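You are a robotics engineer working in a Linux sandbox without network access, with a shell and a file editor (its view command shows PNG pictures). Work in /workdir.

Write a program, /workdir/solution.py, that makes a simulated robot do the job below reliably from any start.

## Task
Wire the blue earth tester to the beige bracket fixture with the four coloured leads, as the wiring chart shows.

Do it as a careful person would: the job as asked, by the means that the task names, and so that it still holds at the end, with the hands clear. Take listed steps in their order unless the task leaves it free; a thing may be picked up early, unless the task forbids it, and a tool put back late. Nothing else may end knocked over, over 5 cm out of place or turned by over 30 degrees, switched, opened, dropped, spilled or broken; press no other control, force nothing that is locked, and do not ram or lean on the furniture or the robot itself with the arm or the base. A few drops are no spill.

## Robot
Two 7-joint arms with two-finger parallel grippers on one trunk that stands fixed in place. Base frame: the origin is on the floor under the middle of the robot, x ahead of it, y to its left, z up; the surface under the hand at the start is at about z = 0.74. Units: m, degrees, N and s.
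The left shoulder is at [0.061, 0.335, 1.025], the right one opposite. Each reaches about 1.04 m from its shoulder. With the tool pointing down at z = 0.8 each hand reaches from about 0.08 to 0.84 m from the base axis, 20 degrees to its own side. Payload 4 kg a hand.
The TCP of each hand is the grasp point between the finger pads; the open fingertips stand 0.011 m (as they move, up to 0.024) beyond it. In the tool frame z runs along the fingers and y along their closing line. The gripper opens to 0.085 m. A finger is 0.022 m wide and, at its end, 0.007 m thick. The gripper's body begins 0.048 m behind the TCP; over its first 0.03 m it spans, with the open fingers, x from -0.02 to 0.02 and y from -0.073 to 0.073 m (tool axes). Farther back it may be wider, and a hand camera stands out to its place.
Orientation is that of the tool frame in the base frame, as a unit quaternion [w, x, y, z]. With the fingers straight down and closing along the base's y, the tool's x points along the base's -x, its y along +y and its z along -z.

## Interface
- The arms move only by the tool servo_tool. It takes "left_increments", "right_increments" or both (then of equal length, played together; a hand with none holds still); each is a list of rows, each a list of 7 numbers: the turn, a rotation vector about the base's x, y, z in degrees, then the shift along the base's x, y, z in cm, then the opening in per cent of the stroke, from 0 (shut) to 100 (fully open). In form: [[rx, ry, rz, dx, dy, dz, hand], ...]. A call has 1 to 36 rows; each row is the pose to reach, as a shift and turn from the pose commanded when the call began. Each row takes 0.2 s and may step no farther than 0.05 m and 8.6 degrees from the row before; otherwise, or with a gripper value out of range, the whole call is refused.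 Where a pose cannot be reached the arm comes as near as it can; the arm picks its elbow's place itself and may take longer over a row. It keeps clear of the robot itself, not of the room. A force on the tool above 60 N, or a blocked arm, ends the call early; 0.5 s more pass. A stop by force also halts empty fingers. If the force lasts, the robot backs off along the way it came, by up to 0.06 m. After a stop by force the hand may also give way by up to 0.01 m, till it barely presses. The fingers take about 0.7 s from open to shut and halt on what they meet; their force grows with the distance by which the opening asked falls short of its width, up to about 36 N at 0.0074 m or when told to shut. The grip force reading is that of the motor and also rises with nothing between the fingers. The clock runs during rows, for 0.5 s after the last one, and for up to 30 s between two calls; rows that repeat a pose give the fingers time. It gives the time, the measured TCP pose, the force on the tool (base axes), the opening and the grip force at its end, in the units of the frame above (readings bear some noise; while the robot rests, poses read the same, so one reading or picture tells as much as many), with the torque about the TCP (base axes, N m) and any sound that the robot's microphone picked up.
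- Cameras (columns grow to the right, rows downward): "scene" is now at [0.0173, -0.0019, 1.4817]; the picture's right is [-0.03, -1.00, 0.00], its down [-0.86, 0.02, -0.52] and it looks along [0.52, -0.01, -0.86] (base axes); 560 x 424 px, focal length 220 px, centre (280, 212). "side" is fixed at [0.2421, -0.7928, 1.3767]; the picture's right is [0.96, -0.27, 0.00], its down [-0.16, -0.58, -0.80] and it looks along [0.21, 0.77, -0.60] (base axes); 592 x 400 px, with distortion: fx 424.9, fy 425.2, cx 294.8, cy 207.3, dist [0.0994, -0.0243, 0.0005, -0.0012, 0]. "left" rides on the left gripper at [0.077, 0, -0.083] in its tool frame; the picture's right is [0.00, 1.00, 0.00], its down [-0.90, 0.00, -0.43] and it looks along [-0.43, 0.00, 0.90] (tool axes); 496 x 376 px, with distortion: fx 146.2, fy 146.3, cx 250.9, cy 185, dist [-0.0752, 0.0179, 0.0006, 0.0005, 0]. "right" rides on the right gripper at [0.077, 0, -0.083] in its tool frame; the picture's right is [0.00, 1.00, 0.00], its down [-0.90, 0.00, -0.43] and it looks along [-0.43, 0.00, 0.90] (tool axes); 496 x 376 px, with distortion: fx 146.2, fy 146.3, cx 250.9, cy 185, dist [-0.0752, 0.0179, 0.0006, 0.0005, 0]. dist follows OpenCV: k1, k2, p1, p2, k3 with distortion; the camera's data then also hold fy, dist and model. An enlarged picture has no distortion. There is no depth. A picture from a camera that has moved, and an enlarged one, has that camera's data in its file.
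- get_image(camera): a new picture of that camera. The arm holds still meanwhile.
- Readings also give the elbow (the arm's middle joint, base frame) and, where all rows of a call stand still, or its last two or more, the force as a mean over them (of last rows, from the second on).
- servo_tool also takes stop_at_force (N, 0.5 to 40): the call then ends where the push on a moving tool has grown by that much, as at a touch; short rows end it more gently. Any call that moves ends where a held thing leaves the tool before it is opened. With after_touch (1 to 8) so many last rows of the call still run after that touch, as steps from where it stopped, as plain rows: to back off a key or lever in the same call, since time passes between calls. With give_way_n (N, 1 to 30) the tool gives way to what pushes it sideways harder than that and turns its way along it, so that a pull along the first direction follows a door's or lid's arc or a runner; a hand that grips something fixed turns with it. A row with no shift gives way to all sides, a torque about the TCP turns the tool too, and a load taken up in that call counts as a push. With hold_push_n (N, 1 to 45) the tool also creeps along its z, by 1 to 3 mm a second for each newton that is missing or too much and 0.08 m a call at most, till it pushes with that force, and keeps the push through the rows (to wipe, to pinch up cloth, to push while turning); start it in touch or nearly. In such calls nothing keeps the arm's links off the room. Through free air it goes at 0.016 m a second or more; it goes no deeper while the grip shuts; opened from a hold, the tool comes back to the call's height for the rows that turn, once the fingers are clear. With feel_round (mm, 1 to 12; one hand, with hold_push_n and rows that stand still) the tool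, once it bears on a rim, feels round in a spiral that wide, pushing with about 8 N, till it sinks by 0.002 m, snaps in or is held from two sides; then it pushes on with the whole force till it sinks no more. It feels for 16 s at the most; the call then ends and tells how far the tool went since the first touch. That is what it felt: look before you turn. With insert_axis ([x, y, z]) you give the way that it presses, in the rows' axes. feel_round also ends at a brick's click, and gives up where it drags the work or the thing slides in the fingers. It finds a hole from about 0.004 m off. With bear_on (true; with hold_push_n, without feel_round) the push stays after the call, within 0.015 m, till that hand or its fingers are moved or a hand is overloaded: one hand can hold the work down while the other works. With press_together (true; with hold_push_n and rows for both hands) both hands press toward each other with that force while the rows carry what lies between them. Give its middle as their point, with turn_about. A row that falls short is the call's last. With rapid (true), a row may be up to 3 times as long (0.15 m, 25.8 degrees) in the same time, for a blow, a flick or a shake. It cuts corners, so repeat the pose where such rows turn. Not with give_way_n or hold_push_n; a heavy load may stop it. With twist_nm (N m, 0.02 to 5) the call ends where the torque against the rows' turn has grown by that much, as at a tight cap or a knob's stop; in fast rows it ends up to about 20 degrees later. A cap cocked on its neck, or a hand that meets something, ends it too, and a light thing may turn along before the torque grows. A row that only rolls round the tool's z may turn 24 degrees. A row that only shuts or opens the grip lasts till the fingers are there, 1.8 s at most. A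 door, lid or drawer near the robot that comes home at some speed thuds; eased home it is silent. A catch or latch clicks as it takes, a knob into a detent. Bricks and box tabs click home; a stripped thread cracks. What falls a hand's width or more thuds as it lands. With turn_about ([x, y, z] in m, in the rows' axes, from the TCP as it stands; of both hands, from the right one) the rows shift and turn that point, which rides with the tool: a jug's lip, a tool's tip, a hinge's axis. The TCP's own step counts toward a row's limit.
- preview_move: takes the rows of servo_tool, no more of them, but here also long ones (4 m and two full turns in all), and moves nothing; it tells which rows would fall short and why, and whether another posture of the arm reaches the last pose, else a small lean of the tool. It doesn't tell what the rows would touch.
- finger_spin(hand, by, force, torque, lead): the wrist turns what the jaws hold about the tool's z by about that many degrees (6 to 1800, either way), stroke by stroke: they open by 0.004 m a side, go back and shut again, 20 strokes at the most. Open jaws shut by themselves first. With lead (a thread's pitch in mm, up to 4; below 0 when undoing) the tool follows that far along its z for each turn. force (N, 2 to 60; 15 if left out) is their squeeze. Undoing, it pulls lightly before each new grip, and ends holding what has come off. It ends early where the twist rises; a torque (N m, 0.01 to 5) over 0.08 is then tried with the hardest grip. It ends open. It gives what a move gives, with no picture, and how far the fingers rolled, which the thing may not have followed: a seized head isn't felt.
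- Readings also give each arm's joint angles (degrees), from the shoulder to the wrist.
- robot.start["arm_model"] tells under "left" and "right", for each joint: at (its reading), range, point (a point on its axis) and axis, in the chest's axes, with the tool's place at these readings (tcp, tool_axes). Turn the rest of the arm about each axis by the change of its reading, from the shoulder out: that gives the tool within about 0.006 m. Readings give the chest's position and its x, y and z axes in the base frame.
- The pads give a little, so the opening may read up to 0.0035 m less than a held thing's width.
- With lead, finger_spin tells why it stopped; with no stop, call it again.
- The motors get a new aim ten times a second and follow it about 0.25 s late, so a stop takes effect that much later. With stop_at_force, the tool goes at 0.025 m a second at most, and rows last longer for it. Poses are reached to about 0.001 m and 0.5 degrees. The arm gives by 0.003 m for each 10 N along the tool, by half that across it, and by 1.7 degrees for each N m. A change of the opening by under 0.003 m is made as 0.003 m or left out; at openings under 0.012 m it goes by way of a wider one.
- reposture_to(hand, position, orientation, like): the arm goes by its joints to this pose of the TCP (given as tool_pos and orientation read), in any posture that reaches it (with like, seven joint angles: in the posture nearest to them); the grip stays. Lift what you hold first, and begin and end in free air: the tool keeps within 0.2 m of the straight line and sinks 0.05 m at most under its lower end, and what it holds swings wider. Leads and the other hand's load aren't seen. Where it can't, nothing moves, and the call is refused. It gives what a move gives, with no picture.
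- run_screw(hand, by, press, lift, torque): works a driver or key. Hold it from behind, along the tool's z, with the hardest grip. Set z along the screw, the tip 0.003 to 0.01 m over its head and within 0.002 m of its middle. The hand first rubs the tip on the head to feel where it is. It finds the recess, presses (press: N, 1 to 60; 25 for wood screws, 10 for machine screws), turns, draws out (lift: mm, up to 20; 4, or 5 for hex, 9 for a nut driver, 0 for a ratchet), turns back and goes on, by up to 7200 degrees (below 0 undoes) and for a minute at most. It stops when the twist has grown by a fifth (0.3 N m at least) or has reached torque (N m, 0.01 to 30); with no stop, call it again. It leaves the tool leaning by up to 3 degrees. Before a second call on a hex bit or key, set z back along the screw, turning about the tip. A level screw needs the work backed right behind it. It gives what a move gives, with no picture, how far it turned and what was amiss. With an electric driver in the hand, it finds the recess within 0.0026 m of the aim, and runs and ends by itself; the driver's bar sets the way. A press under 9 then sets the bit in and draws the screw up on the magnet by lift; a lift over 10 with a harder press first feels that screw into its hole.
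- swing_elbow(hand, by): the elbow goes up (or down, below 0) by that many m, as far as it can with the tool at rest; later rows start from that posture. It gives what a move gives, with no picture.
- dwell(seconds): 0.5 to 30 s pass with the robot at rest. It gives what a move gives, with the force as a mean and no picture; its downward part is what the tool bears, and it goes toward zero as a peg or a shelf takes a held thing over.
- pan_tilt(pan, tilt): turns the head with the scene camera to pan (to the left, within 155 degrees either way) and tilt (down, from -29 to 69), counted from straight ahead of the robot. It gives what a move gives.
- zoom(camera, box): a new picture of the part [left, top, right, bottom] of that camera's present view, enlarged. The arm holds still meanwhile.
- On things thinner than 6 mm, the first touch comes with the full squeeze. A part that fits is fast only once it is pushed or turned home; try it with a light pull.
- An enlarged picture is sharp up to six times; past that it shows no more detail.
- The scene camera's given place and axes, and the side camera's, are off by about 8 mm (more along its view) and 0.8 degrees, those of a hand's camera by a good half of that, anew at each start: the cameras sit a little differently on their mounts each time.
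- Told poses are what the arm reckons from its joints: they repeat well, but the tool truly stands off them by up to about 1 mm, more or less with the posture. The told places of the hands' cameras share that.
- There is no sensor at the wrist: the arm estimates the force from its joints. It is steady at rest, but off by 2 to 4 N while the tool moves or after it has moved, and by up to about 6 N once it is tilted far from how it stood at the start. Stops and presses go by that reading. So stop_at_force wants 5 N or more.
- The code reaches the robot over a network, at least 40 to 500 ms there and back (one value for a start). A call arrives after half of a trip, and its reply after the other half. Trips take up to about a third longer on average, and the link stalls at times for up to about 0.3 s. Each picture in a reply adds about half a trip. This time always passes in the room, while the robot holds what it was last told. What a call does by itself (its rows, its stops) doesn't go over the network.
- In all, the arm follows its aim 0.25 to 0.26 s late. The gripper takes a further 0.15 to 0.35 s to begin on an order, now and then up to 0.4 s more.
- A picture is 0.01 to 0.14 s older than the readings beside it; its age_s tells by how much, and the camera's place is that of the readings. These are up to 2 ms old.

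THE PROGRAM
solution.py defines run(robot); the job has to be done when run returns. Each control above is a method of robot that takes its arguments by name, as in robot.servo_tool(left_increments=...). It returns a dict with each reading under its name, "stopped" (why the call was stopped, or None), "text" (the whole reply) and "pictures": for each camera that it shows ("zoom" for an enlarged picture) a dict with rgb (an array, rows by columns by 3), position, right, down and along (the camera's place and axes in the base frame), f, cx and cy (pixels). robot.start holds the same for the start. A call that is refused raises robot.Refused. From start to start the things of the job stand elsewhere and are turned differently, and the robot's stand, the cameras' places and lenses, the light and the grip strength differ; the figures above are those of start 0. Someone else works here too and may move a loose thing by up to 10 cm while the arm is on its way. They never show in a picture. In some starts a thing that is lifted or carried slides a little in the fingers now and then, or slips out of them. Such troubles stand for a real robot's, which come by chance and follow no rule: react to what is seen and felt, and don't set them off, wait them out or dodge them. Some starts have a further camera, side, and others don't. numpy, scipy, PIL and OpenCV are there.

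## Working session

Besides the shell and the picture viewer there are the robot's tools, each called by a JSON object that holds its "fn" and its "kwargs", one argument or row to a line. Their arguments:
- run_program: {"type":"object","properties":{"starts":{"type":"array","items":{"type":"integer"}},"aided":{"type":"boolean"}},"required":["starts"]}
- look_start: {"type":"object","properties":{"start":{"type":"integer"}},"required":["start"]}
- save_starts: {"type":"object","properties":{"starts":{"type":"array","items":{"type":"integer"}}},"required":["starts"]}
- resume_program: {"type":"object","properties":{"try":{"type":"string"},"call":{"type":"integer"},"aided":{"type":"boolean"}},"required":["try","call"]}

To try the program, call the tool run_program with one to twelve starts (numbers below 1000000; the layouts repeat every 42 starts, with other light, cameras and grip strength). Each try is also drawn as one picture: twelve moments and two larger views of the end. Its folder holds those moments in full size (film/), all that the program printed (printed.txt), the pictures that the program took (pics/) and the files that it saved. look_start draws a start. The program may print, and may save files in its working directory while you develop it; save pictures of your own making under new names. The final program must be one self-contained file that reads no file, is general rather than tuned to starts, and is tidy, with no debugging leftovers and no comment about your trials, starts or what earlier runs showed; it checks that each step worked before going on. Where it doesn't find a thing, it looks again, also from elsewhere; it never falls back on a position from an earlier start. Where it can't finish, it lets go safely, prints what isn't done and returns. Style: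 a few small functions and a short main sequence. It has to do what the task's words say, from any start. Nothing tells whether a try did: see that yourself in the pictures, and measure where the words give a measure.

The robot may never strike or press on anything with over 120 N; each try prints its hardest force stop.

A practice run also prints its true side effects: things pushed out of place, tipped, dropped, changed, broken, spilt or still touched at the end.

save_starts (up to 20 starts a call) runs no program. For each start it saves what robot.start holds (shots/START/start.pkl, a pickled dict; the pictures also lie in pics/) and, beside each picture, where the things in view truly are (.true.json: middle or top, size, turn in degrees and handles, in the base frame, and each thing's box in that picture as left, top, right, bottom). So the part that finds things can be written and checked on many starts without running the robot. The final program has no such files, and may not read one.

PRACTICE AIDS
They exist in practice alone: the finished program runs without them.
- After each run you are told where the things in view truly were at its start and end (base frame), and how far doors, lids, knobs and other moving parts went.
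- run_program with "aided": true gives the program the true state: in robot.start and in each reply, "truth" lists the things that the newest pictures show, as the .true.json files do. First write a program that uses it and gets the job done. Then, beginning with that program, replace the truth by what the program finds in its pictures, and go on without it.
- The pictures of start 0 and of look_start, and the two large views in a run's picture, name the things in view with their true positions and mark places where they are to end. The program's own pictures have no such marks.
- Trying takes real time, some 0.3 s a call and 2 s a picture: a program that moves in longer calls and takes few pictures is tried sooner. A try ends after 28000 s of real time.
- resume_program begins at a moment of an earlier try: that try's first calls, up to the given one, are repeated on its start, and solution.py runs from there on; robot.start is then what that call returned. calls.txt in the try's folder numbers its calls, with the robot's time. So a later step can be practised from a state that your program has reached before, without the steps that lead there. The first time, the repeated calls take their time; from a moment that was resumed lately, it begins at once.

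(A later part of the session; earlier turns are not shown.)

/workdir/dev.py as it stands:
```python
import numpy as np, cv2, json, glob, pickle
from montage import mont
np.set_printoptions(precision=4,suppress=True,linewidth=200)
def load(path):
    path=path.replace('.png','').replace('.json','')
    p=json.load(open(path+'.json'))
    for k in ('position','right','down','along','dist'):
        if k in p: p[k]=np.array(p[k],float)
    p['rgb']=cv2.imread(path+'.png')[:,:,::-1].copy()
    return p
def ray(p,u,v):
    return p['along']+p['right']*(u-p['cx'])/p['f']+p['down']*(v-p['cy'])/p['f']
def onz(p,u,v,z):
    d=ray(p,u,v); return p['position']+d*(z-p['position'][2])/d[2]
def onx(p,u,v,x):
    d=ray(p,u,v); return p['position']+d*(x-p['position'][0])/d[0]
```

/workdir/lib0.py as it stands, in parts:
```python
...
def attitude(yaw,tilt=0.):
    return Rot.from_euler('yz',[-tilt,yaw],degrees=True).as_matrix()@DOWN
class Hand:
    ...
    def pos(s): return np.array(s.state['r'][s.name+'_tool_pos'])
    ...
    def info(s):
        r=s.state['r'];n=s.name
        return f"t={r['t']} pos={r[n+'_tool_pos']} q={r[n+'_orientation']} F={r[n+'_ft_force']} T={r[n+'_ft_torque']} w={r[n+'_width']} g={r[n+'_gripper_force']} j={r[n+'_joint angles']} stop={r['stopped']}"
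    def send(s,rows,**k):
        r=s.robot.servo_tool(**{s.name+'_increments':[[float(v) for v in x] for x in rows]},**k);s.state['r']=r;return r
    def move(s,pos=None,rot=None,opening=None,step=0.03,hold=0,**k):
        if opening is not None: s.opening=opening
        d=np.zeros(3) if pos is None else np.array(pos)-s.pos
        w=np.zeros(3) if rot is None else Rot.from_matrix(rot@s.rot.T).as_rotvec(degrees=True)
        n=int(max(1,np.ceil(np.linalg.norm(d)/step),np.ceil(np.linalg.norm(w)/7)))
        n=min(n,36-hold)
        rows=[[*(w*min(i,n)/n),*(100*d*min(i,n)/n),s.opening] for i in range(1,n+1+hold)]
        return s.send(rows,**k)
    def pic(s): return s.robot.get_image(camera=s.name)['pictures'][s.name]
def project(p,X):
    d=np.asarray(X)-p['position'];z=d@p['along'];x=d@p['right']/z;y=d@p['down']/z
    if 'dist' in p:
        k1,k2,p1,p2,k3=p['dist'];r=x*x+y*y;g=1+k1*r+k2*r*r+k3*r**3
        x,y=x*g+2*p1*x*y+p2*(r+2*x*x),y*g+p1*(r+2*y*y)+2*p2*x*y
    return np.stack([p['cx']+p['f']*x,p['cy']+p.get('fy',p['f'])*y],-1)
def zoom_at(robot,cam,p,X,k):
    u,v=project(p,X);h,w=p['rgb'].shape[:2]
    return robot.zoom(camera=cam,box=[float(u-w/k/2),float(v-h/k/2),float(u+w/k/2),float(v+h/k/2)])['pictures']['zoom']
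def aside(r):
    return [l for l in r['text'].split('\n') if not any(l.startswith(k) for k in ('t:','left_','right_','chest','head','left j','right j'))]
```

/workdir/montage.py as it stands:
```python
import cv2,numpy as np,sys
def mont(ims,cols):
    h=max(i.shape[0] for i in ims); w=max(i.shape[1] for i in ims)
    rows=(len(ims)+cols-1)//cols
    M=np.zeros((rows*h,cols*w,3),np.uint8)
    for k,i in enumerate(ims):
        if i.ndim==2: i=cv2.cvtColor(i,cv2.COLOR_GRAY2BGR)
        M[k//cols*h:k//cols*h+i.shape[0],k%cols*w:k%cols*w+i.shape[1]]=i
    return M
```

View /workdir/view/a.png

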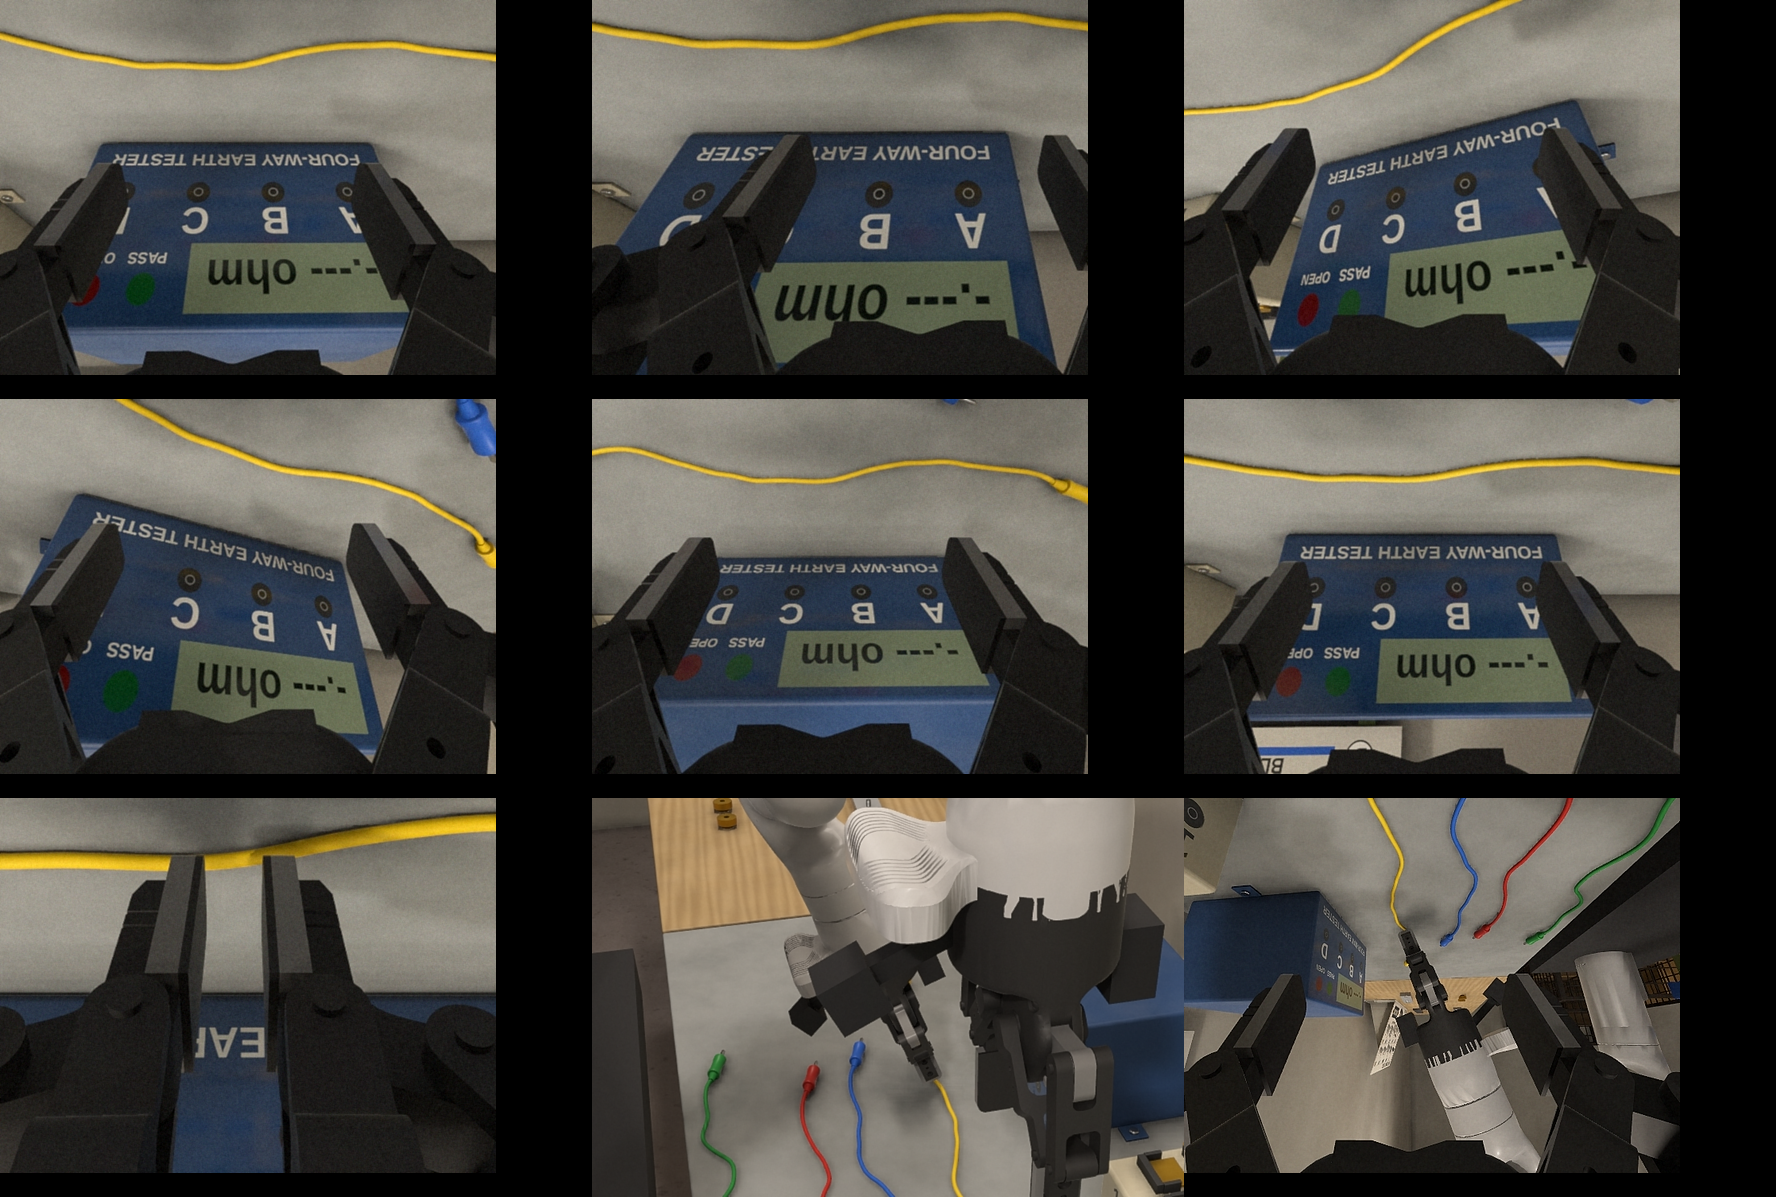

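```bash
cd /workdir; cat >> dev.py <<'E'
from lib0 import project, attitude
def rectify(p,o,eu,ev,nu,nv,res):
    U,V=np.meshgrid(np.arange(nu)*res,np.arange(nv)*res)
    X=np.asarray(o)+U[...,None]*np.asarray(eu)+V[...,None]*np.asarray(ev)
    m=project(p,X).astype(np.float32)
    return cv2.remap(p['rgb'],m[...,0],m[...,1],cv2.INTER_CUBIC)
E
python3 -c "
from dev import *
p=load('runs/005_start0/pics/031_zoom')
R=attitude(0,20);t=np.array([0.4409,0.0804,0.7794])
res=0.0004
im=rectify(p,t+R[:,0]*0.14-R[:,2]*0.22,-R[:,0],R[:,2],650,650,res)[:,:,::-1].copy()
im=(255*(im/255.)**0.7).astype(np.uint8)
for k in range(-12,15,2):
    u=int((0.14-k/100)/res);cv2.line(im,(u,0),(u,650),(0,0,255),1);cv2.putText(im,str(k),(u+2,12),0,0.4,(0,255,255))
for k in range(-22,5,2):
    v=int((0.22+k/100)/res);cv2.line(im,(0,v),(650,v),(0,0,255),1);cv2.putText(im,str(k),(2,v-2),0,0.4,(0,255,255))
cv2.imwrite('view/a.png',im)"
```

```text
(no output)
```

View /workdir/view/a.png

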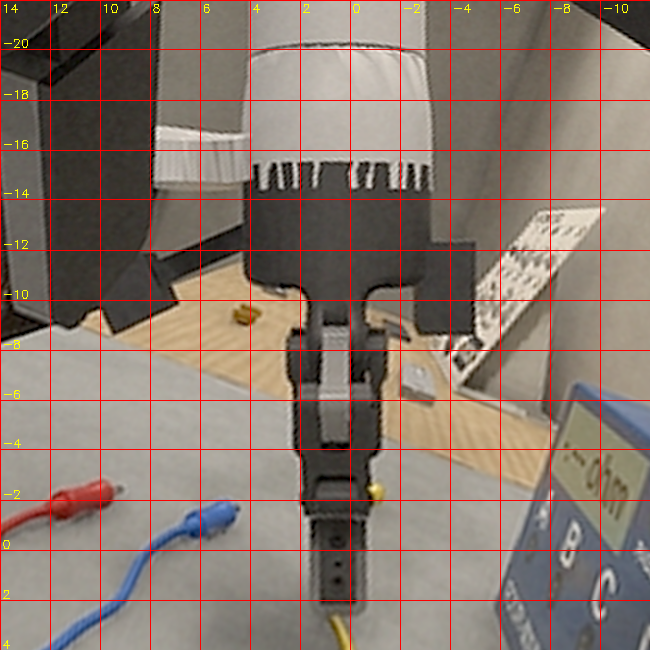

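```bash
cd /workdir; cat lib0.py > solution.py; cat >> solution.py <<'E'
def run(robot):
    st={'r':robot.start};L=Hand(robot,'left',st);R=Hand(robot,'right',st)
    R.move([0.38,-0.40,1.05],attitude(0))
    c=np.array([0.468,0.279,0.7465]);yaw=70;d=np.array([np.cos(np.radians(yaw)),np.sin(np.radians(yaw)),0])
    A=attitude(yaw,10)
    g=c-0.003*d
    tcp=g-A[:,2]*0.020
    L.move(tcp+[0,0,0.10],A,opening=40);print(L.info())
    L.move(tcp+[0,0,0.04],A);print(L.info())
    p=L.pic();zoom_at(robot,'left',p,c,5)
    L.move(tcp,A,step=0.01);print(L.info())
    zoom_at(robot,'left',L.pic(),c,6)
    r=L.move(opening=0);print(L.info(),aside(r))
    p=L.pic();zoom_at(robot,'left',p,c,6)
    r=L.move(tcp+[0,0,0.05]);print(L.info(),aside(r))
    S=np.array([0.528,0.105,0.78])
    A=attitude(0,10)
    r=L.move(S-[0.055,0,0]-A[:,2]*0.020,A,step=0.02);print(L.info(),aside(r))
    r=L.move(S-[0.055,0,0]-A[:,2]*0.020,A,step=0.02);print(L.info(),aside(r))
    p=L.pic();zoom_at(robot,'left',p,S-[0.04,0,0],6)
    zoom_at(robot,'left',p,S-[0.02,0,0],10)
    zoom_at(robot,'side',robot.start['pictures']['side'],S-[0.04,0,0],6)
    print([t for t in robot.get_image(camera='scene')['truth'] if 'yellow' in t['name']])
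E
```

```text
(no output)
```

{"fn": "run_program", "kwargs": {
  "starts": [0],
  "aided": true
}}

```text
start 0: the program ran to its end; ended at 15 s after 19 calls; force stops 0; side effects: er yellow a is still touched; picture: runs/006_start0/film.png
truly, at the start (base frame, m): red test lead middle [0.315, -0.131, 0.743]; red plug middle [0.333, 0.122, 0.746], turned -20.0 degrees; red plug middle [0.333, -0.385, 0.746], turned -160.0 degrees; yellow test lead middle [0.447, -0.024, 0.742]; yellow plug middle [0.468, 0.279, 0.746], turned -20.0 degrees; yellow plug middle [0.463, -0.328, 0.746], turned -160.0 degrees; green test lead middle [0.227, -0.036, 0.743]; green plug middle [0.241, 0.168, 0.746], turned -19.0 degrees; green plug middle [0.25, -0.239, 0.746], turned -159.0 degrees; blue test lead middle [0.369, -0.1, 0.743]; blue plug middle [0.388, 0.154, 0.746], turned -20.0 degrees; blue plug middle [0.388, -0.354, 0.746], turned -160.0 degrees
truly, at the end (base frame, m): red test lead middle [0.315, -0.131, 0.743]; red plug middle [0.333, 0.122, 0.746], turned -20.0 degrees; red plug middle [0.333, -0.385, 0.746], turned -160.0 degrees; yellow test lead middle [0.397, -0.102, 0.749]; yellow plug middle [0.477, 0.105, 0.779], turned -90.0 degrees; yellow plug middle [0.477, -0.385, 0.747], turned -141.0 degrees; green test lead middle [0.227, -0.036, 0.743]; green plug middle [0.241, 0.168, 0.746], turned -19.0 degrees; green plug middle [0.25, -0.239, 0.746], turned -159.0 degrees; blue test lead middle [0.368, -0.1, 0.743]; blue plug middle [0.388, 0.154, 0.746], turned -20.0 degrees; blue plug middle [0.388, -0.354, 0.746], turned -160.0 degrees
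t=4.6 pos=[0.4663, 0.2735, 0.8663] q=[0.071, -0.571, 0.816, 0.05] F=[0.7, -1.4, 0.1] T=[0.01, 0.01, 0.19] w=0.0339 g=0.1 j=[8.4, 27.1, -9.3, 110.2, 20.4, 44.3, 78.4] stop=None
t=5.8 pos=[0.4656, 0.2718, 0.8058] q=[0.071, -0.57, 0.817, 0.05] F=[0.4, -0.9, -0.3] T=[0.09, 0.08, 0.19] w=0.0339 g=0.1 j=[10.9, 33.9, -6.5, 113.7, 24.6, 34.4, 73.3] stop=None
t=7.8 pos=[0.4652, 0.274, 0.7669] q=[0.071, -0.574, 0.814, 0.05] F=[-0.5, -1.0, 0.9] T=[0.12, -0.15, 0.04] w=0.0339 g=0.1 j=[12.6, 38.8, -3.8, 115.0, 27.0, 28.2, 70.0] stop=None
t=9.4 pos=[0.4652, 0.2739, 0.7666] q=[0.071, -0.574, 0.814, 0.05] F=[-0.6, -1.1, 0.8] T=[0.14, -0.21, 0.04] w=0.0123 g=36.4 j=[12.6, 38.8, -3.8, 115.0, 27.0, 28.2, 70.0] stop=None []
t=10.8 pos=[0.4655, 0.2726, 0.8164] q=[0.071, -0.574, 0.814, 0.05] F=[-0.4, -0.9, -0.9] T=[-0.06, -0.06, -0.07] w=0.0123 g=35.9 j=[10.0, 32.7, -7.5, 113.1, 24.1, 36.4, 73.5] stop=None []
t=13.6 pos=[0.4698, 0.1045, 0.7995] q=[0.089, 0.002, 0.996, -0.003] F=[0.8, -0.9, -0.5] T=[0.11, 0.07, 0.08] w=0.0123 g=35.6 j=[15.0, 38.9, -24.9, 109.9, 42.0, 31.9, 110.8] stop=None []
t=14.4 pos=[0.4699, 0.1053, 0.7994] q=[0.089, 0.002, 0.996, 0.002] F=[0.9, -0.6, -0.4] T=[0.09, -0.01, 0.04] w=0.0123 g=36.0 j=[15.4, 38.9, -24.7, 109.7, 42.1, 32.4, 110.6] stop=None []
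[{'name': 'yellow test lead', 'centre': [0.397, -0.102, 0.749], 'corners': [[0.46, -0.365, 0.746], [0.451, 0.105, 0.78], [0.362, 0.081, 0.76], [0.46, -0.365, 0.746]], 'top_z': 0.78}, {'name': 'yellow plug', 'centre': [0.477, 0.105, 0.779], 'size': [0.013, 0.013, 0.056], 'yaw': -90.0, 'tilt': 89, 'foot_top_z': [0.772, 0.786]}, {'name': 'yellow plug', 'centre': [0.477, -0.385, 0.747], 'size': [0.013, 0.013, 0.056], 'yaw': -141.0, 'tilt': 90, 'foot_top_z': [0.74, 0.754]}]
```

```bash
cd /workdir; ls runs/006_start0/pics | grep png | tr '\n' ' '; python3 -c "
from dev import *
f=sorted(glob.glob('runs/006_start0/pics/*zoom.png'))
cv2.imwrite('view/a.png',mont([cv2.imread(k) for k in f],3))"
```

```text
000_left.png 000_right.png 000_scene.png 000_side.png 005_left.png 006_zoom.png 008_left.png 009_zoom.png 011_left.png 012_zoom.png 017_left.png 018_zoom.png 019_zoom.png 020_zoom.png 021_scene.png 
```

View /workdir/view/a.png

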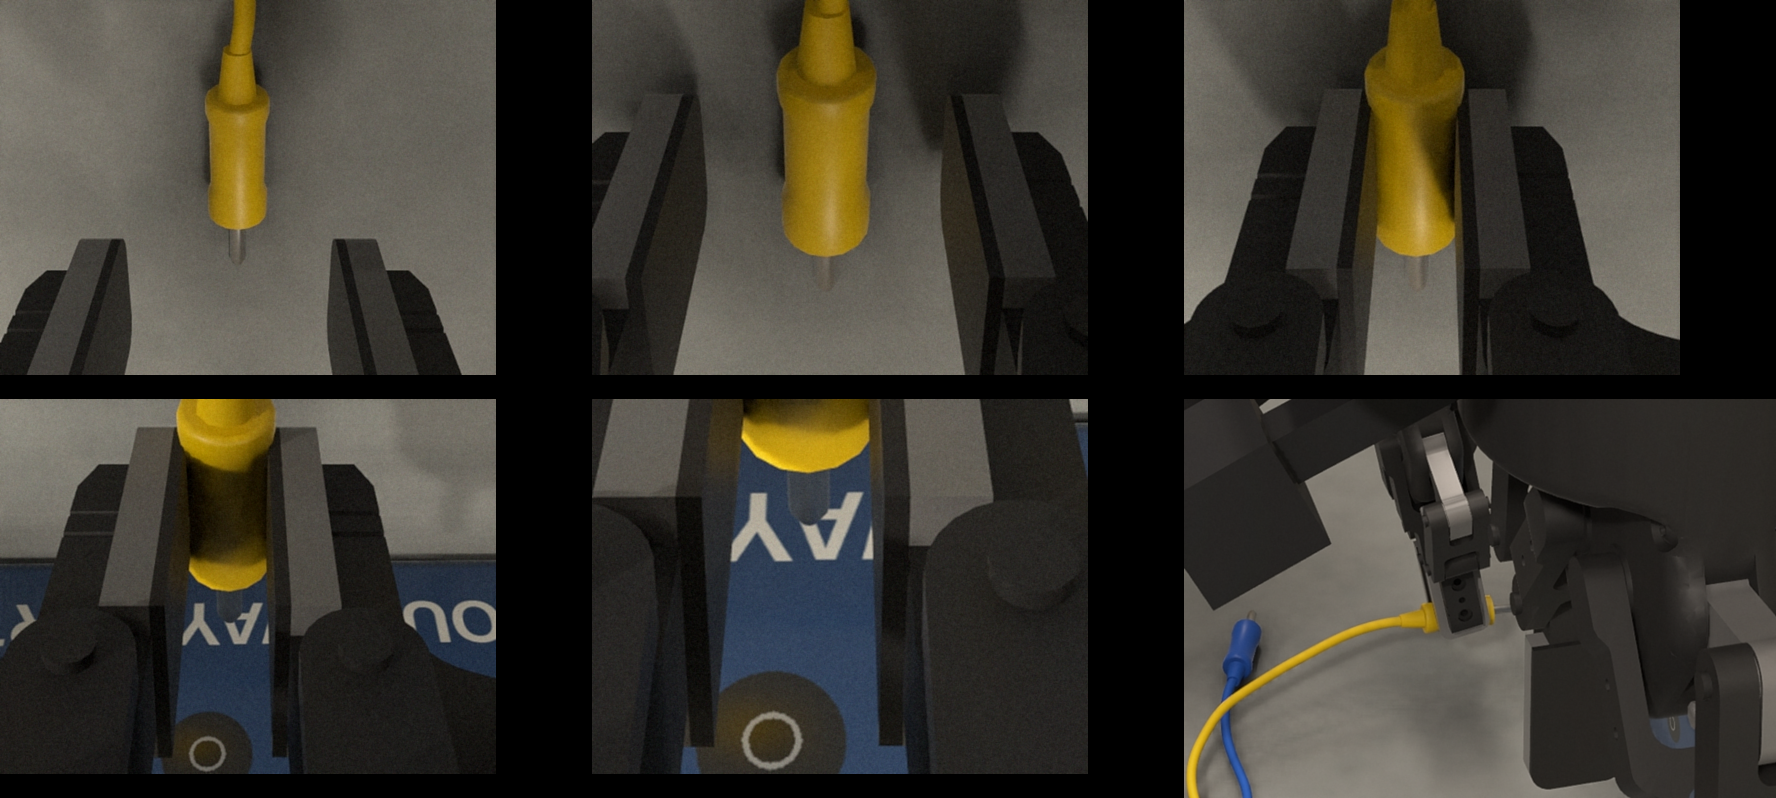

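```bash
cd /workdir; cat > ba1.py <<'E'
from dev import *
from scipy.optimize import least_squares
from scipy.spatial.transform import Rotation as Rot
def template(res):
    n=int(0.0095/res);g=(np.arange(2*n+1)-n)*res;r=np.hypot(*np.meshgrid(g,g))
    t=(r>0.007)*1.0+1.0*(abs(r-0.0026)<0.0003)
    return cv2.GaussianBlur(t.astype(np.float32),(0,0),0.0003/res)
def find(p,S,res=0.0002,half=0.022):
    n=int(2*half/res)+1
    o=S+np.array([0,half,half]);im=rectify(p,o,[0,-1,0],[0,0,-1],n,n,res)
    T=template(res);m=cv2.matchTemplate(im[:,:,2].astype(np.float32),T,cv2.TM_CCOEFF_NORMED)
    _,s,_,(u,v)=cv2.minMaxLoc(m)
    X=o+np.array([0,-(u+T.shape[0]//2)*res,-(v+T.shape[0]//2)*res])
    return s,project(p,X),im
P=[load(f) for f in sorted(glob.glob('runs/005_start0/pics/*zoom.png'))[:6]]+[load('runs/006_start0/pics/019_zoom')]
S0=np.array([[0.528,0.158-0.052*k,0.78] for k in range(4)])
obs=[];ims=[]
for i,p in enumerate(P):
    for k in range(4):
        s,uv,im=find(p,S0[k]);ims.append(im[:,:,::-1]);print(i,k,round(s,2),end=' | ')
        if s>0.7: obs.append((i,k,uv))
    print()
cv2.imwrite('view/a.png',mont(ims,8))
def corr(p,x):
    B=np.stack([p['right'],p['down'],p['along']],1);q=dict(p);q['position']=p['position']+B@x[:3];B=B@Rot.from_rotvec(x[3:6]).as_matrix()
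    q['right'],q['down'],q['along']=B.T;return q
def res(x):
    S=x[6:].reshape(4,3)
    return np.concatenate([(project(corr(P[i],x),S[k])-uv)*0.17/P[i]['f']/0.0003 for i,k,uv in obs]+[x[:3]/0.004,x[3:6]/0.007])
r=least_squares(res,np.r_[np.zeros(6),S0.ravel()],x_scale=1e-3)
print(r.x[:6]);print(r.x[6:].reshape(4,3));print(r.fun);print(np.sqrt(np.diag(np.linalg.inv(r.jac.T@r.jac))))
E
python3 ba1.py
```

```text
0 0 0.48 | 0 1 0.76 | 0 2 0.76 | 0 3 0.41 | 
1 0 0.77 | 1 1 0.73 | 1 2 0.37 | 1 3 0.72 | 
2 0 0.5 | 2 1 0.74 | 2 2 0.75 | 2 3 0.74 | 
3 0 0.81 | 3 1 0.81 | 3 2 0.78 | 3 3 0.46 | 
4 0 0.8 | 4 1 0.79 | 4 2 0.79 | 4 3 0.77 | 
5 0 0.58 | 5 1 0.75 | 5 2 0.75 | 5 3 0.42 | 
6 0 0.0 | 6 1 0.43 | 6 2 0.19 | 6 3 0.0 | 
[ 0.0003  0.003   0.0041 -0.0048  0.0126 -0.0055]
[[ 0.5326  0.1522  0.7841]
 [ 0.5331  0.1002  0.7842]
 [ 0.5332  0.048   0.7843]
 [ 0.534  -0.0048  0.7843]]
[-0.036   0.3519  0.0874  0.0957 -0.3426  0.1625  0.2198 -0.3959  0.0543 -0.2312 -0.4434  0.1388  0.0302  0.0628 -0.3667  0.0608 -0.3623 -0.0846  0.0232 -0.2691 -0.3386 -0.2803  0.7951 -0.304
  1.3091  0.2101  1.6073 -0.1758  0.2421  0.3649 -0.9438  0.1674 -1.174   0.3477  0.0662  0.7576  1.0333 -0.6915  1.7952 -0.7844]
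[0.0011 0.0015 0.0011 0.0042 0.0041 0.0044 0.0008 0.0008 0.0012 0.0005 0.0008 0.0012 0.0005 0.0008 0.0012 0.0008 0.0011 0.0013]
```

View /workdir/view/a.png

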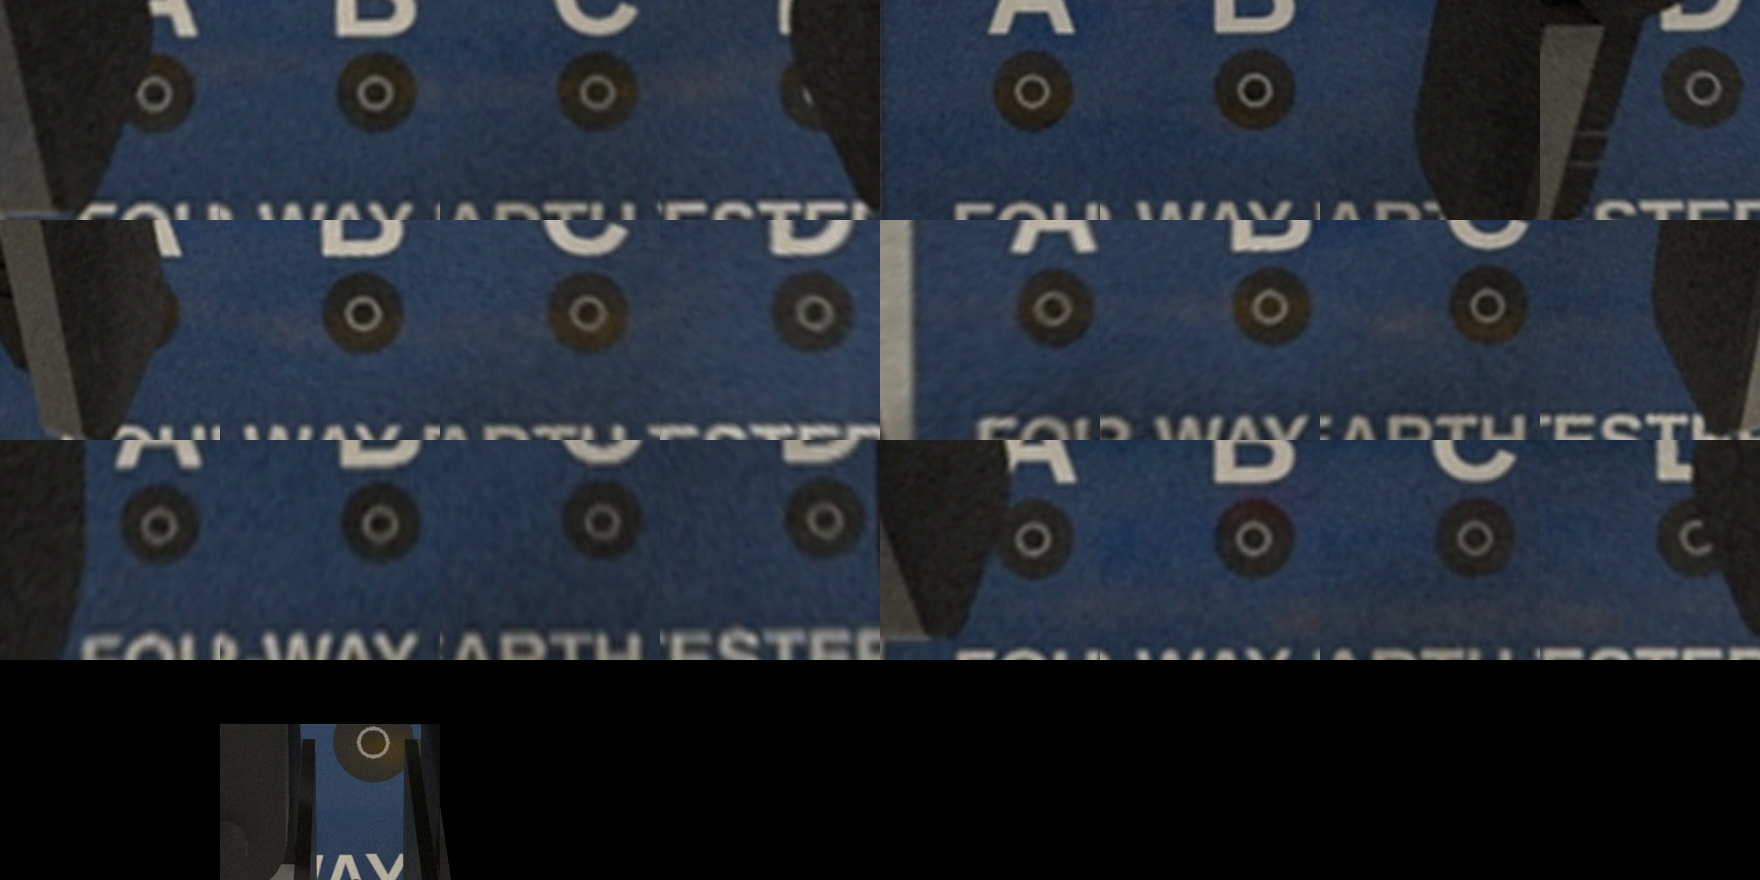

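```bash
cd /workdir; cat runs/006_start0/calls.txt | tail -8; cat lib0.py > solution.py; cat >> solution.py <<'E'
def run(robot):
    st={'r':robot.start};L=Hand(robot,'left',st);L.opening=0
    A=attitude(0,10)
    T=np.array([0.488,0.1002,0.8046])
    L.move(T,A,step=0.01);L.move(T,A,step=0.01);print(L.info())
    p=L.pic();zoom_at(robot,'left',p,[0.515,0.1,0.784],6)
    for k in range(18):
        r=L.send([[0,0,0,0.2,0,0,0]]*3);print(r['left_tool_pos'],r['left_ft_force'],r['left_ft_torque'],r['stopped'],aside(r))
        if k in(4,):zoom_at(robot,'left',L.pic(),[0.515,0.1,0.784],6)
        if r['left_ft_force'][0]<-40: break
    zoom_at(robot,'left',L.pic(),[0.52,0.1,0.784],6)
    print([t for t in robot.get_image(camera='scene')['truth'] if 'yellow plug' in t['name']])
    for k in range(9):
        r=L.send([[0,0,0,-0.15,0,0,0]]*3);print(r['left_tool_pos'],r['left_ft_force'],r['left_ft_torque'],r['stopped'],aside(r))
    print([t for t in robot.get_image(camera='scene')['truth'] if 'yellow plug' in t['name']])
E
```

```text
12 10.8 s servo_tool
13 13.6 s servo_tool
14 14.4 s servo_tool
15 14.6 s get_image
16 14.7 s zoom
17 14.9 s zoom
18 15.1 s zoom
19 15.3 s get_image
```

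{"fn": "resume_program", "kwargs": {
  "try": "006_start0",
  "call": 14,
  "aided": true
}}

```text
start 0: the program ran to its end; ended at 51 s after 37 calls; force stops 0; side effects: er yellow a is still touched; picture: runs/007_start0/film.png
truly, at the start (base frame, m): red test lead middle [0.315, -0.131, 0.743]; red plug middle [0.333, 0.122, 0.746], turned -20.0 degrees; red plug middle [0.333, -0.385, 0.746], turned -160.0 degrees; yellow test lead middle [0.447, -0.024, 0.742]; yellow plug middle [0.468, 0.279, 0.746], turned -20.0 degrees; yellow plug middle [0.463, -0.328, 0.746], turned -160.0 degrees; green test lead middle [0.227, -0.036, 0.743]; green plug middle [0.241, 0.168, 0.746], turned -19.0 degrees; green plug middle [0.25, -0.239, 0.746], turned -159.0 degrees; blue test lead middle [0.369, -0.1, 0.743]; blue plug middle [0.388, 0.154, 0.746], turned -20.0 degrees; blue plug middle [0.388, -0.354, 0.746], turned -160.0 degrees
truly, at the end (base frame, m): red test lead middle [0.315, -0.131, 0.743]; red plug middle [0.333, 0.122, 0.746], turned -20.0 degrees; red plug middle [0.333, -0.385, 0.746], turned -160.0 degrees; yellow test lead middle [0.41, -0.102, 0.749]; yellow plug middle [0.518, 0.101, 0.784], turned -90.0 degrees; yellow plug middle [0.477, -0.386, 0.747], turned -141.0 degrees; green test lead middle [0.227, -0.036, 0.743]; green plug middle [0.241, 0.168, 0.746], turned -19.0 degrees; green plug middle [0.25, -0.239, 0.746], turned -159.0 degrees; blue test lead middle [0.367, -0.1, 0.743]; blue plug middle [0.388, 0.154, 0.746], turned -20.0 degrees; blue plug middle [0.387, -0.354, 0.746], turned -160.0 degrees
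4.5, 113.4] stop=None
[0.4901, 0.1005, 0.804] [0.0, -1.0, -0.4] [0.02, 0.1, 0.08] None []
[0.4922, 0.1004, 0.804] [0.3, -1.0, -0.6] [-0.13, -0.04, 0.03] None []
[0.494, 0.1006, 0.8038] [0.5, -0.9, -0.6] [-0.04, -0.12, 0.0] None []
[0.4961, 0.1002, 0.8037] [0.7, -0.5, -0.6] [0.15, -0.08, 0.24] None []
[0.4979, 0.1003, 0.8038] [0.8, -0.8, -0.4] [0.0, 0.03, 0.11] None []
[0.4998, 0.1001, 0.8039] [0.3, -0.8, -0.9] [-0.01, -0.12, -0.02] None []
[0.5007, 0.1001, 0.8042] [-2.8, -0.5, 0.8] [0.11, -0.09, -0.07] None []
[0.5011, 0.1006, 0.8045] [-5.1, -0.6, 1.1] [-0.02, -0.07, 0.04] None []
[0.5012, 0.1006, 0.8048] [-8.1, -0.2, 2.5] [0.0, 0.05, 0.09] None []
[0.5013, 0.1006, 0.805] [-11.8, 0.2, 3.6] [-0.07, 0.08, 0.07] None []
[0.5014, 0.1006, 0.805] [-15.7, 1.1, 6.5] [-0.07, 0.1, 0.11] None []
[0.5014, 0.1006, 0.8051] [-19.1, 1.8, 7.6] [-0.05, 0.12, 0.12] None []
[0.5015, 0.1005, 0.8051] [-22.1, 2.1, 8.8] [-0.04, 0.19, 0.14] None []
[0.5016, 0.1005, 0.8051] [-25.3, 2.4, 9.7] [-0.03, 0.22, 0.15] None []
[0.5022, 0.1007, 0.8045] [-26.6, 2.3, 8.3] [0.03, 0.28, 0.16] None []
[0.5025, 0.1007, 0.8041] [-29.6, 2.7, 8.6] [-0.03, 0.35, 0.25] None []
[0.5133, 0.1007, 0.804] [-14.6, 1.0, 5.3] [0.13, 0.19, 0.21] None []
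[0.5133, 0.1007, 0.804] [-18.2, 1.4, 6.3] [0.14, 0.15, 0.21] None []
[{'name': 'yellow plug', 'centre': [0.518, 0.101, 0.784], 'size': [0.013, 0.013, 0.056], 'yaw': -90.0, 'tilt': 92, 'foot_top_z': [0.777, 0.792]}, {'name': 'yellow plug', 'centre': [0.477, -0.386, 0.747], 'size': [0.013, 0.013, 0.056], 'yaw': -141.0, 'tilt': 90, 'foot_top_z': [0.739, 0.754]}]
[0.5134, 0.1007, 0.804] [-16.4, 1.1, 5.9] [0.14, 0.17, 0.21] None []
[0.5133, 0.1008, 0.8039] [-13.0, 0.6, 4.6] [0.14, 0.16, 0.16] None []
[0.5133, 0.1008, 0.8039] [-11.5, 0.3, 4.0] [0.13, 0.12, 0.17] None []
[0.5132, 0.1008, 0.8039] [-8.3, 0.0, 2.9] [0.13, 0.11, 0.15] None []
[0.5132, 0.1008, 0.8038] [-6.8, 0.0, 2.3] [0.11, 0.08, 0.15] None []
[0.5131, 0.1009, 0.8038] [-3.4, -0.6, 1.2] [0.11, 0.08, 0.11] None []
[0.5131, 0.1009, 0.8038] [-2.6, -1.3, -2.0] [0.1, 0.07, 0.12] None []
[0.513, 0.1009, 0.8037] [2.5, -2.1, -3.4] [0.06, 0.01, 0.11] None []
[0.513, 0.1009, 0.8037] [3.9, -1.5, -3.8] [0.09, -0.04, 0.12] None []
[{'name': 'yellow plug', 'centre': [0.518, 0.101, 0.784], 'size': [0.013, 0.013, 0.056], 'yaw': -90.0, 'tilt': 92, 'foot_top_z': [0.776, 0.792]}, {'name': 'yellow plug', 'centre': [0.477, -0.386, 0.747], 'size': [0.013, 0.013, 0.056], 'yaw': -141.0, 'tilt': 90, 'foot_top_z': [0.739, 0.754]}]
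```

```bash
cd /workdir; cat lib0.py > solution.py; cat >> solution.py <<'E'
def run(robot):
    st={'r':robot.start};L=Hand(robot,'left',st);L.opening=0
    A=attitude(0,10)
    T=np.array([0.494,0.1005,0.8042])
    def show(r,tag): print(tag,r['t'],r['left_tool_pos'],r['left_orientation'],r['left_ft_force'],r['left_ft_torque'],r['stopped'],aside(r))
    def tr(): print([(t['centre'],t['tilt'],t['yaw']) for t in robot.get_image(camera='left')['truth'] if 'yellow plug' in t['name']][:1])
    for off,kw in [((0,0,0),dict(hold_push_n=40,insert_axis=[1,0,0])),((0,0.001,0),dict(hold_push_n=40,insert_axis=[1,0,0])),((0,0,0),dict(hold_push_n=40,insert_axis=[1,0,0],feel_round=3)),((0,0.002,0.002),dict(hold_push_n=40,insert_axis=[1,0,0],feel_round=4))]:
        L.move(T+off,A,step=0.01);r=L.move(T+off,A,step=0.01);show(r,'pre')
        try:
            r=L.send([[0,0,0,0,0,0,0]]*12,**kw);show(r,'push')
        except robot.Refused as e: print('refused',e)
        tr()
        show(robot.dwell(seconds=0.5),'dwell')
        for k in range(5):
            r=L.send([[0,0,0,-0.2*i,0,0,0] for i in range(1,5)]);show(r,'pull')
            if L.pos[0]<0.496:break
        tr()
E
```

```text
(no output)
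```

{"fn": "resume_program", "kwargs": {
  "try": "006_start0",
  "call": 14,
  "aided": true
}}

```text
start 0: the program ran to its end; ended at 97 s after 42 calls; force stops 0; side effects: er yellow a is still touched; picture: runs/008_start0/film.png
truly, at the start (base frame, m): red test lead middle [0.315, -0.131, 0.743]; red plug middle [0.333, 0.122, 0.746], turned -20.0 degrees; red plug middle [0.333, -0.385, 0.746], turned -160.0 degrees; yellow test lead middle [0.447, -0.024, 0.742]; yellow plug middle [0.468, 0.279, 0.746], turned -20.0 degrees; yellow plug middle [0.463, -0.328, 0.746], turned -160.0 degrees; green test lead middle [0.227, -0.036, 0.743]; green plug middle [0.241, 0.168, 0.746], turned -19.0 degrees; green plug middle [0.25, -0.239, 0.746], turned -159.0 degrees; blue test lead middle [0.369, -0.1, 0.743]; blue plug middle [0.388, 0.154, 0.746], turned -20.0 degrees; blue plug middle [0.388, -0.354, 0.746], turned -160.0 degrees
truly, at the end (base frame, m): red test lead middle [0.315, -0.131, 0.743]; red plug middle [0.333, 0.122, 0.746], turned -20.0 degrees; red plug middle [0.333, -0.385, 0.746], turned -160.0 degrees; yellow test lead middle [0.395, -0.105, 0.752]; yellow plug middle [0.48, 0.101, 0.788], turned -88.0 degrees; yellow plug middle [0.477, -0.387, 0.747], turned -142.0 degrees; green test lead middle [0.227, -0.036, 0.743]; green plug middle [0.241, 0.168, 0.746], turned -19.0 degrees; green plug middle [0.25, -0.239, 0.746], turned -159.0 degrees; blue test lead middle [0.36, -0.101, 0.743]; blue plug middle [0.385, 0.148, 0.747], turned -29.0 degrees; blue plug middle [0.388, -0.354, 0.747], turned -160.0 degrees
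1006, 0.8027] [0.075, 0.001, 0.997, 0.003] [-14.7, -0.5, 4.4] [0.18, 0.45, 0.23] None []
pull 38.3 [0.5192, 0.1008, 0.8025] [0.083, 0.0, 0.997, -0.001] [-1.7, -2.6, -1.3] [0.05, 0.25, 0.17] None []
pull 39.8 [0.5124, 0.1013, 0.8035] [0.086, 0.0, 0.996, 0.0] [1.3, 0.0, 0.6] [-0.01, 0.24, 0.14] None []
pull 41.2 [0.5044, 0.1011, 0.8039] [0.086, 0.0, 0.996, 0.0] [0.5, 0.1, -0.2] [-0.08, -0.14, 0.1] None []
[([0.497, 0.101, 0.782], 97, -91.0)]
pre 43.2 [0.4946, 0.1005, 0.8039] [0.086, 0.0, 0.996, 0.0] [0.6, -0.3, -0.5] [-0.05, -0.13, 0.07] None []
push 61.9 [0.5199, 0.1005, 0.8063] [0.062, -0.007, 0.998, 0.0] [-6.8, 0.6, 3.7] [0.07, 0.17, 0.16] None ['the left tool went since the first touch: [0.0017, -0.0004, 0.0029]']
[([0.512, 0.1, 0.786], 87, -88.0)]
dwell 63.1 [0.5199, 0.1005, 0.8063] [0.062, -0.007, 0.998, 0.0] [-6.9, 0.9, 3.9] [0.05, 0.16, 0.14] None []
pull 64.6 [0.5154, 0.1006, 0.8046] [0.065, -0.009, 0.998, 0.0] [1.6, -0.6, 0.3] [-0.01, 0.08, 0.04] None []
pull 66.0 [0.5079, 0.1006, 0.8051] [0.066, -0.008, 0.998, 0.0] [1.5, -0.9, 0.3] [0.13, 0.07, 0.1] None []
pull 67.4 [0.5004, 0.1, 0.805] [0.066, -0.009, 0.998, -0.001] [0.6, -0.7, 1.0] [0.09, 0.0, -0.01] None []
pull 68.8 [0.4921, 0.1002, 0.8052] [0.066, -0.008, 0.998, 0.0] [0.9, -0.7, 0.1] [0.18, 0.19, 0.08] None []
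[([0.484, 0.1, 0.785], 87, -88.0)]
pre 70.7 [0.4937, 0.1022, 0.8058] [0.09, 0.001, 0.996, 0.002] [0.7, -1.0, -0.6] [0.01, 0.02, 0.17] None []
push 89.9 [0.5207, 0.1009, 0.8079] [0.044, -0.002, 0.999, -0.006] [-2.8, -1.7, -1.0] [-0.03, -0.02, 0.24] stopped in row 12 (left hand): it sank and bears again, or is held from two sides; the commanded pose is now the measured one ['the left tool went since the first touch: [0.0019, -0.0001, 0.0023]', 'stopped in row 12 (left hand): it sank and bears again, or is held from two sides; the commanded pose is now the measured one']
[([0.512, 0.101, 0.788], 83, -88.0)]
dwell 91.2 [0.5208, 0.1009, 0.8079] [0.044, -0.002, 0.999, -0.006] [-2.9, -1.7, -0.3] [-0.03, -0.01, 0.26] None []
pull 92.6 [0.5133, 0.1002, 0.8076] [0.042, -0.002, 0.999, -0.006] [0.8, -1.6, -0.9] [0.3, 0.1, 0.07] None []
pull 94.0 [0.5057, 0.1008, 0.8081] [0.042, -0.002, 0.999, -0.006] [1.8, -1.9, -0.9] [0.17, 0.09, 0.02] None []
pull 95.4 [0.4979, 0.1006, 0.8075] [0.042, -0.002, 0.999, -0.006] [1.3, -1.5, -0.6] [0.27, 0.24, 0.25] None []
pull 96.9 [0.4896, 0.101, 0.8075] [0.042, -0.002, 0.999, -0.005] [0.7, -1.6, 0.7] [0.18, 0.09, -0.02] None []
[([0.48, 0.101, 0.788], 83, -88.0)]
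```

```bash
cd /workdir; cat runs/008_start0/printed.txt | head -30
```

```text
pre 16.5 [0.4936, 0.101, 0.8044] [0.085, 0.002, 0.996, -0.003] [0.2, -0.8, -0.1] [0.03, -0.02, 0.3] None []
push 19.5 [0.5197, 0.0994, 0.7981] [0.07, 0.003, 0.998, 0.0] [-18.6, -0.6, -3.0] [-0.33, 0.42, 0.28] None []
[([0.513, 0.099, 0.773], 118, -92.0)]
dwell 20.8 [0.5197, 0.0994, 0.7981] [0.07, 0.003, 0.998, 0.001] [-18.6, -0.4, -2.8] [-0.34, 0.4, 0.26] None []
pull 22.2 [0.5195, 0.0995, 0.798] [0.077, 0.003, 0.997, -0.002] [-4.8, -2.1, -7.5] [-0.38, 0.3, 0.14] None []
pull 23.7 [0.5173, 0.101, 0.802] [0.086, 0.003, 0.996, -0.001] [0.7, -1.5, -7.0] [0.03, 0.04, 0.1] None []
pull 25.1 [0.5091, 0.1004, 0.8042] [0.088, 0.003, 0.996, -0.001] [1.9, -1.1, 0.1] [0.28, 0.17, -0.04] None []
pull 26.5 [0.5016, 0.1005, 0.804] [0.088, 0.003, 0.996, -0.001] [1.3, -1.2, -0.6] [0.23, 0.14, 0.15] None []
pull 27.9 [0.4931, 0.1005, 0.8037] [0.088, 0.003, 0.996, -0.001] [1.1, -0.6, -0.1] [0.07, -0.12, 0.15] None []
[([0.486, 0.101, 0.782], 98, -91.0)]
pre 29.8 [0.4935, 0.1016, 0.804] [0.088, -0.002, 0.996, -0.001] [0.8, -0.9, 0.6] [0.15, -0.06, 0.19] None []
push 32.8 [0.5202, 0.1006, 0.8035] [0.059, 0.002, 0.998, 0.005] [-41.2, 4.6, 14.0] [0.16, 0.87, 0.4] None []
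[([0.512, 0.101, 0.781], 98, -91.0)]
dwell 34.1 [0.5202, 0.1006, 0.8035] [0.058, 0.002, 0.998, 0.006] [-41.1, 4.4, 13.8] [0.19, 0.89, 0.39] None []
pull 35.5 [0.5199, 0.1006, 0.8033] [0.066, 0.001, 0.998, 0.006] [-28.2, 1.4, 8.8] [0.28, 0.7, 0.32] None []
pull 36.9 [0.5196, 0.1006, 0.8027] [0.075, 0.001, 0.997, 0.003] [-14.7, -0.5, 4.4] [0.18, 0.45, 0.23] None []
pull 38.3 [0.5192, 0.1008, 0.8025] [0.083, 0.0, 0.997, -0.001] [-1.7, -2.6, -1.3] [0.05, 0.25, 0.17] None []
pull 39.8 [0.5124, 0.1013, 0.8035] [0.086, 0.0, 0.996, 0.0] [1.3, 0.0, 0.6] [-0.01, 0.24, 0.14] None []
pull 41.2 [0.5044, 0.1011, 0.8039] [0.086, 0.0, 0.996, 0.0] [0.5, 0.1, -0.2] [-0.08, -0.14, 0.1] None []
[([0.497, 0.101, 0.782], 97, -91.0)]
pre 43.2 [0.4946, 0.1005, 0.8039] [0.086, 0.0, 0.996, 0.0] [0.6, -0.3, -0.5] [-0.05, -0.13, 0.07] None []
push 61.9 [0.5199, 0.1005, 0.8063] [0.062, -0.007, 0.998, 0.0] [-6.8, 0.6, 3.7] [0.07, 0.17, 0.16] None ['the left tool went since the first touch: [0.0017, -0.0004, 0.0029]']
[([0.512, 0.1, 0.786], 87, -88.0)]
dwell 63.1 [0.5199, 0.1005, 0.8063] [0.062, -0.007, 0.998, 0.0] [-6.9, 0.9, 3.9] [0.05, 0.16, 0.14] None []
pull 64.6 [0.5154, 0.1006, 0.8046] [0.065, -0.009, 0.998, 0.0] [1.6, -0.6, 0.3] [-0.01, 0.08, 0.04] None []
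pull 66.0 [0.5079, 0.1006, 0.8051] [0.066, -0.008, 0.998, 0.0] [1.5, -0.9, 0.3] [0.13, 0.07, 0.1] None []
pull 67.4 [0.5004, 0.1, 0.805] [0.066, -0.009, 0.998, -0.001] [0.6, -0.7, 1.0] [0.09, 0.0, -0.01] None []
pull 68.8 [0.4921, 0.1002, 0.8052] [0.066, -0.008, 0.998, 0.0] [0.9, -0.7, 0.1] [0.18, 0.19, 0.08] None []
[([0.484, 0.1, 0.785], 87, -88.0)]
pre 70.7 [0.4937, 0.1022, 0.8058] [0.09, 0.001, 0.996, 0.002] [0.7, -1.0, -0.6] [0.01, 0.02, 0.17] None []
```

```bash
cd /workdir; cat lib0.py > solution.py; cat >> solution.py <<'E'
def run(robot):
    st={'r':robot.start};L=Hand(robot,'left',st);L.opening=0
    A=attitude(0,10)
    T=np.array([0.492,0.1005,0.8042])
    def show(r,tag): print(tag,r['t'],r['left_tool_pos'],r['left_ft_force'],(r['stopped'] or '')[:30])
    def tr(): print([(t['centre'],t['tilt'],t['yaw']) for t in robot.get_image(camera='left')['truth'] if 'yellow plug' in t['name']][:1])
    for off in [(0,0),(1,0),(-1,0),(2,0),(-2,0),(3,0),(-3,0),(6,0),(0,1),(0,-1),(0,2),(0,-2),(0,3),(0,-3)]:
        o=np.array([0,*off])/1000
        L.move(T+o,A,step=0.01);r=L.move(T+o,A,step=0.01);p0=L.pos
        r=L.send([[0,0,0,0.08*i,0,0,0] for i in range(1,19)],stop_at_force=5);show(r,f'{off} from {(p0-T)[1:]*1000}')
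        L.send([[0,0,0,-0.2*i,0,0,0] for i in range(1,6)])
    tr()
E
```

```text
(no output)
```

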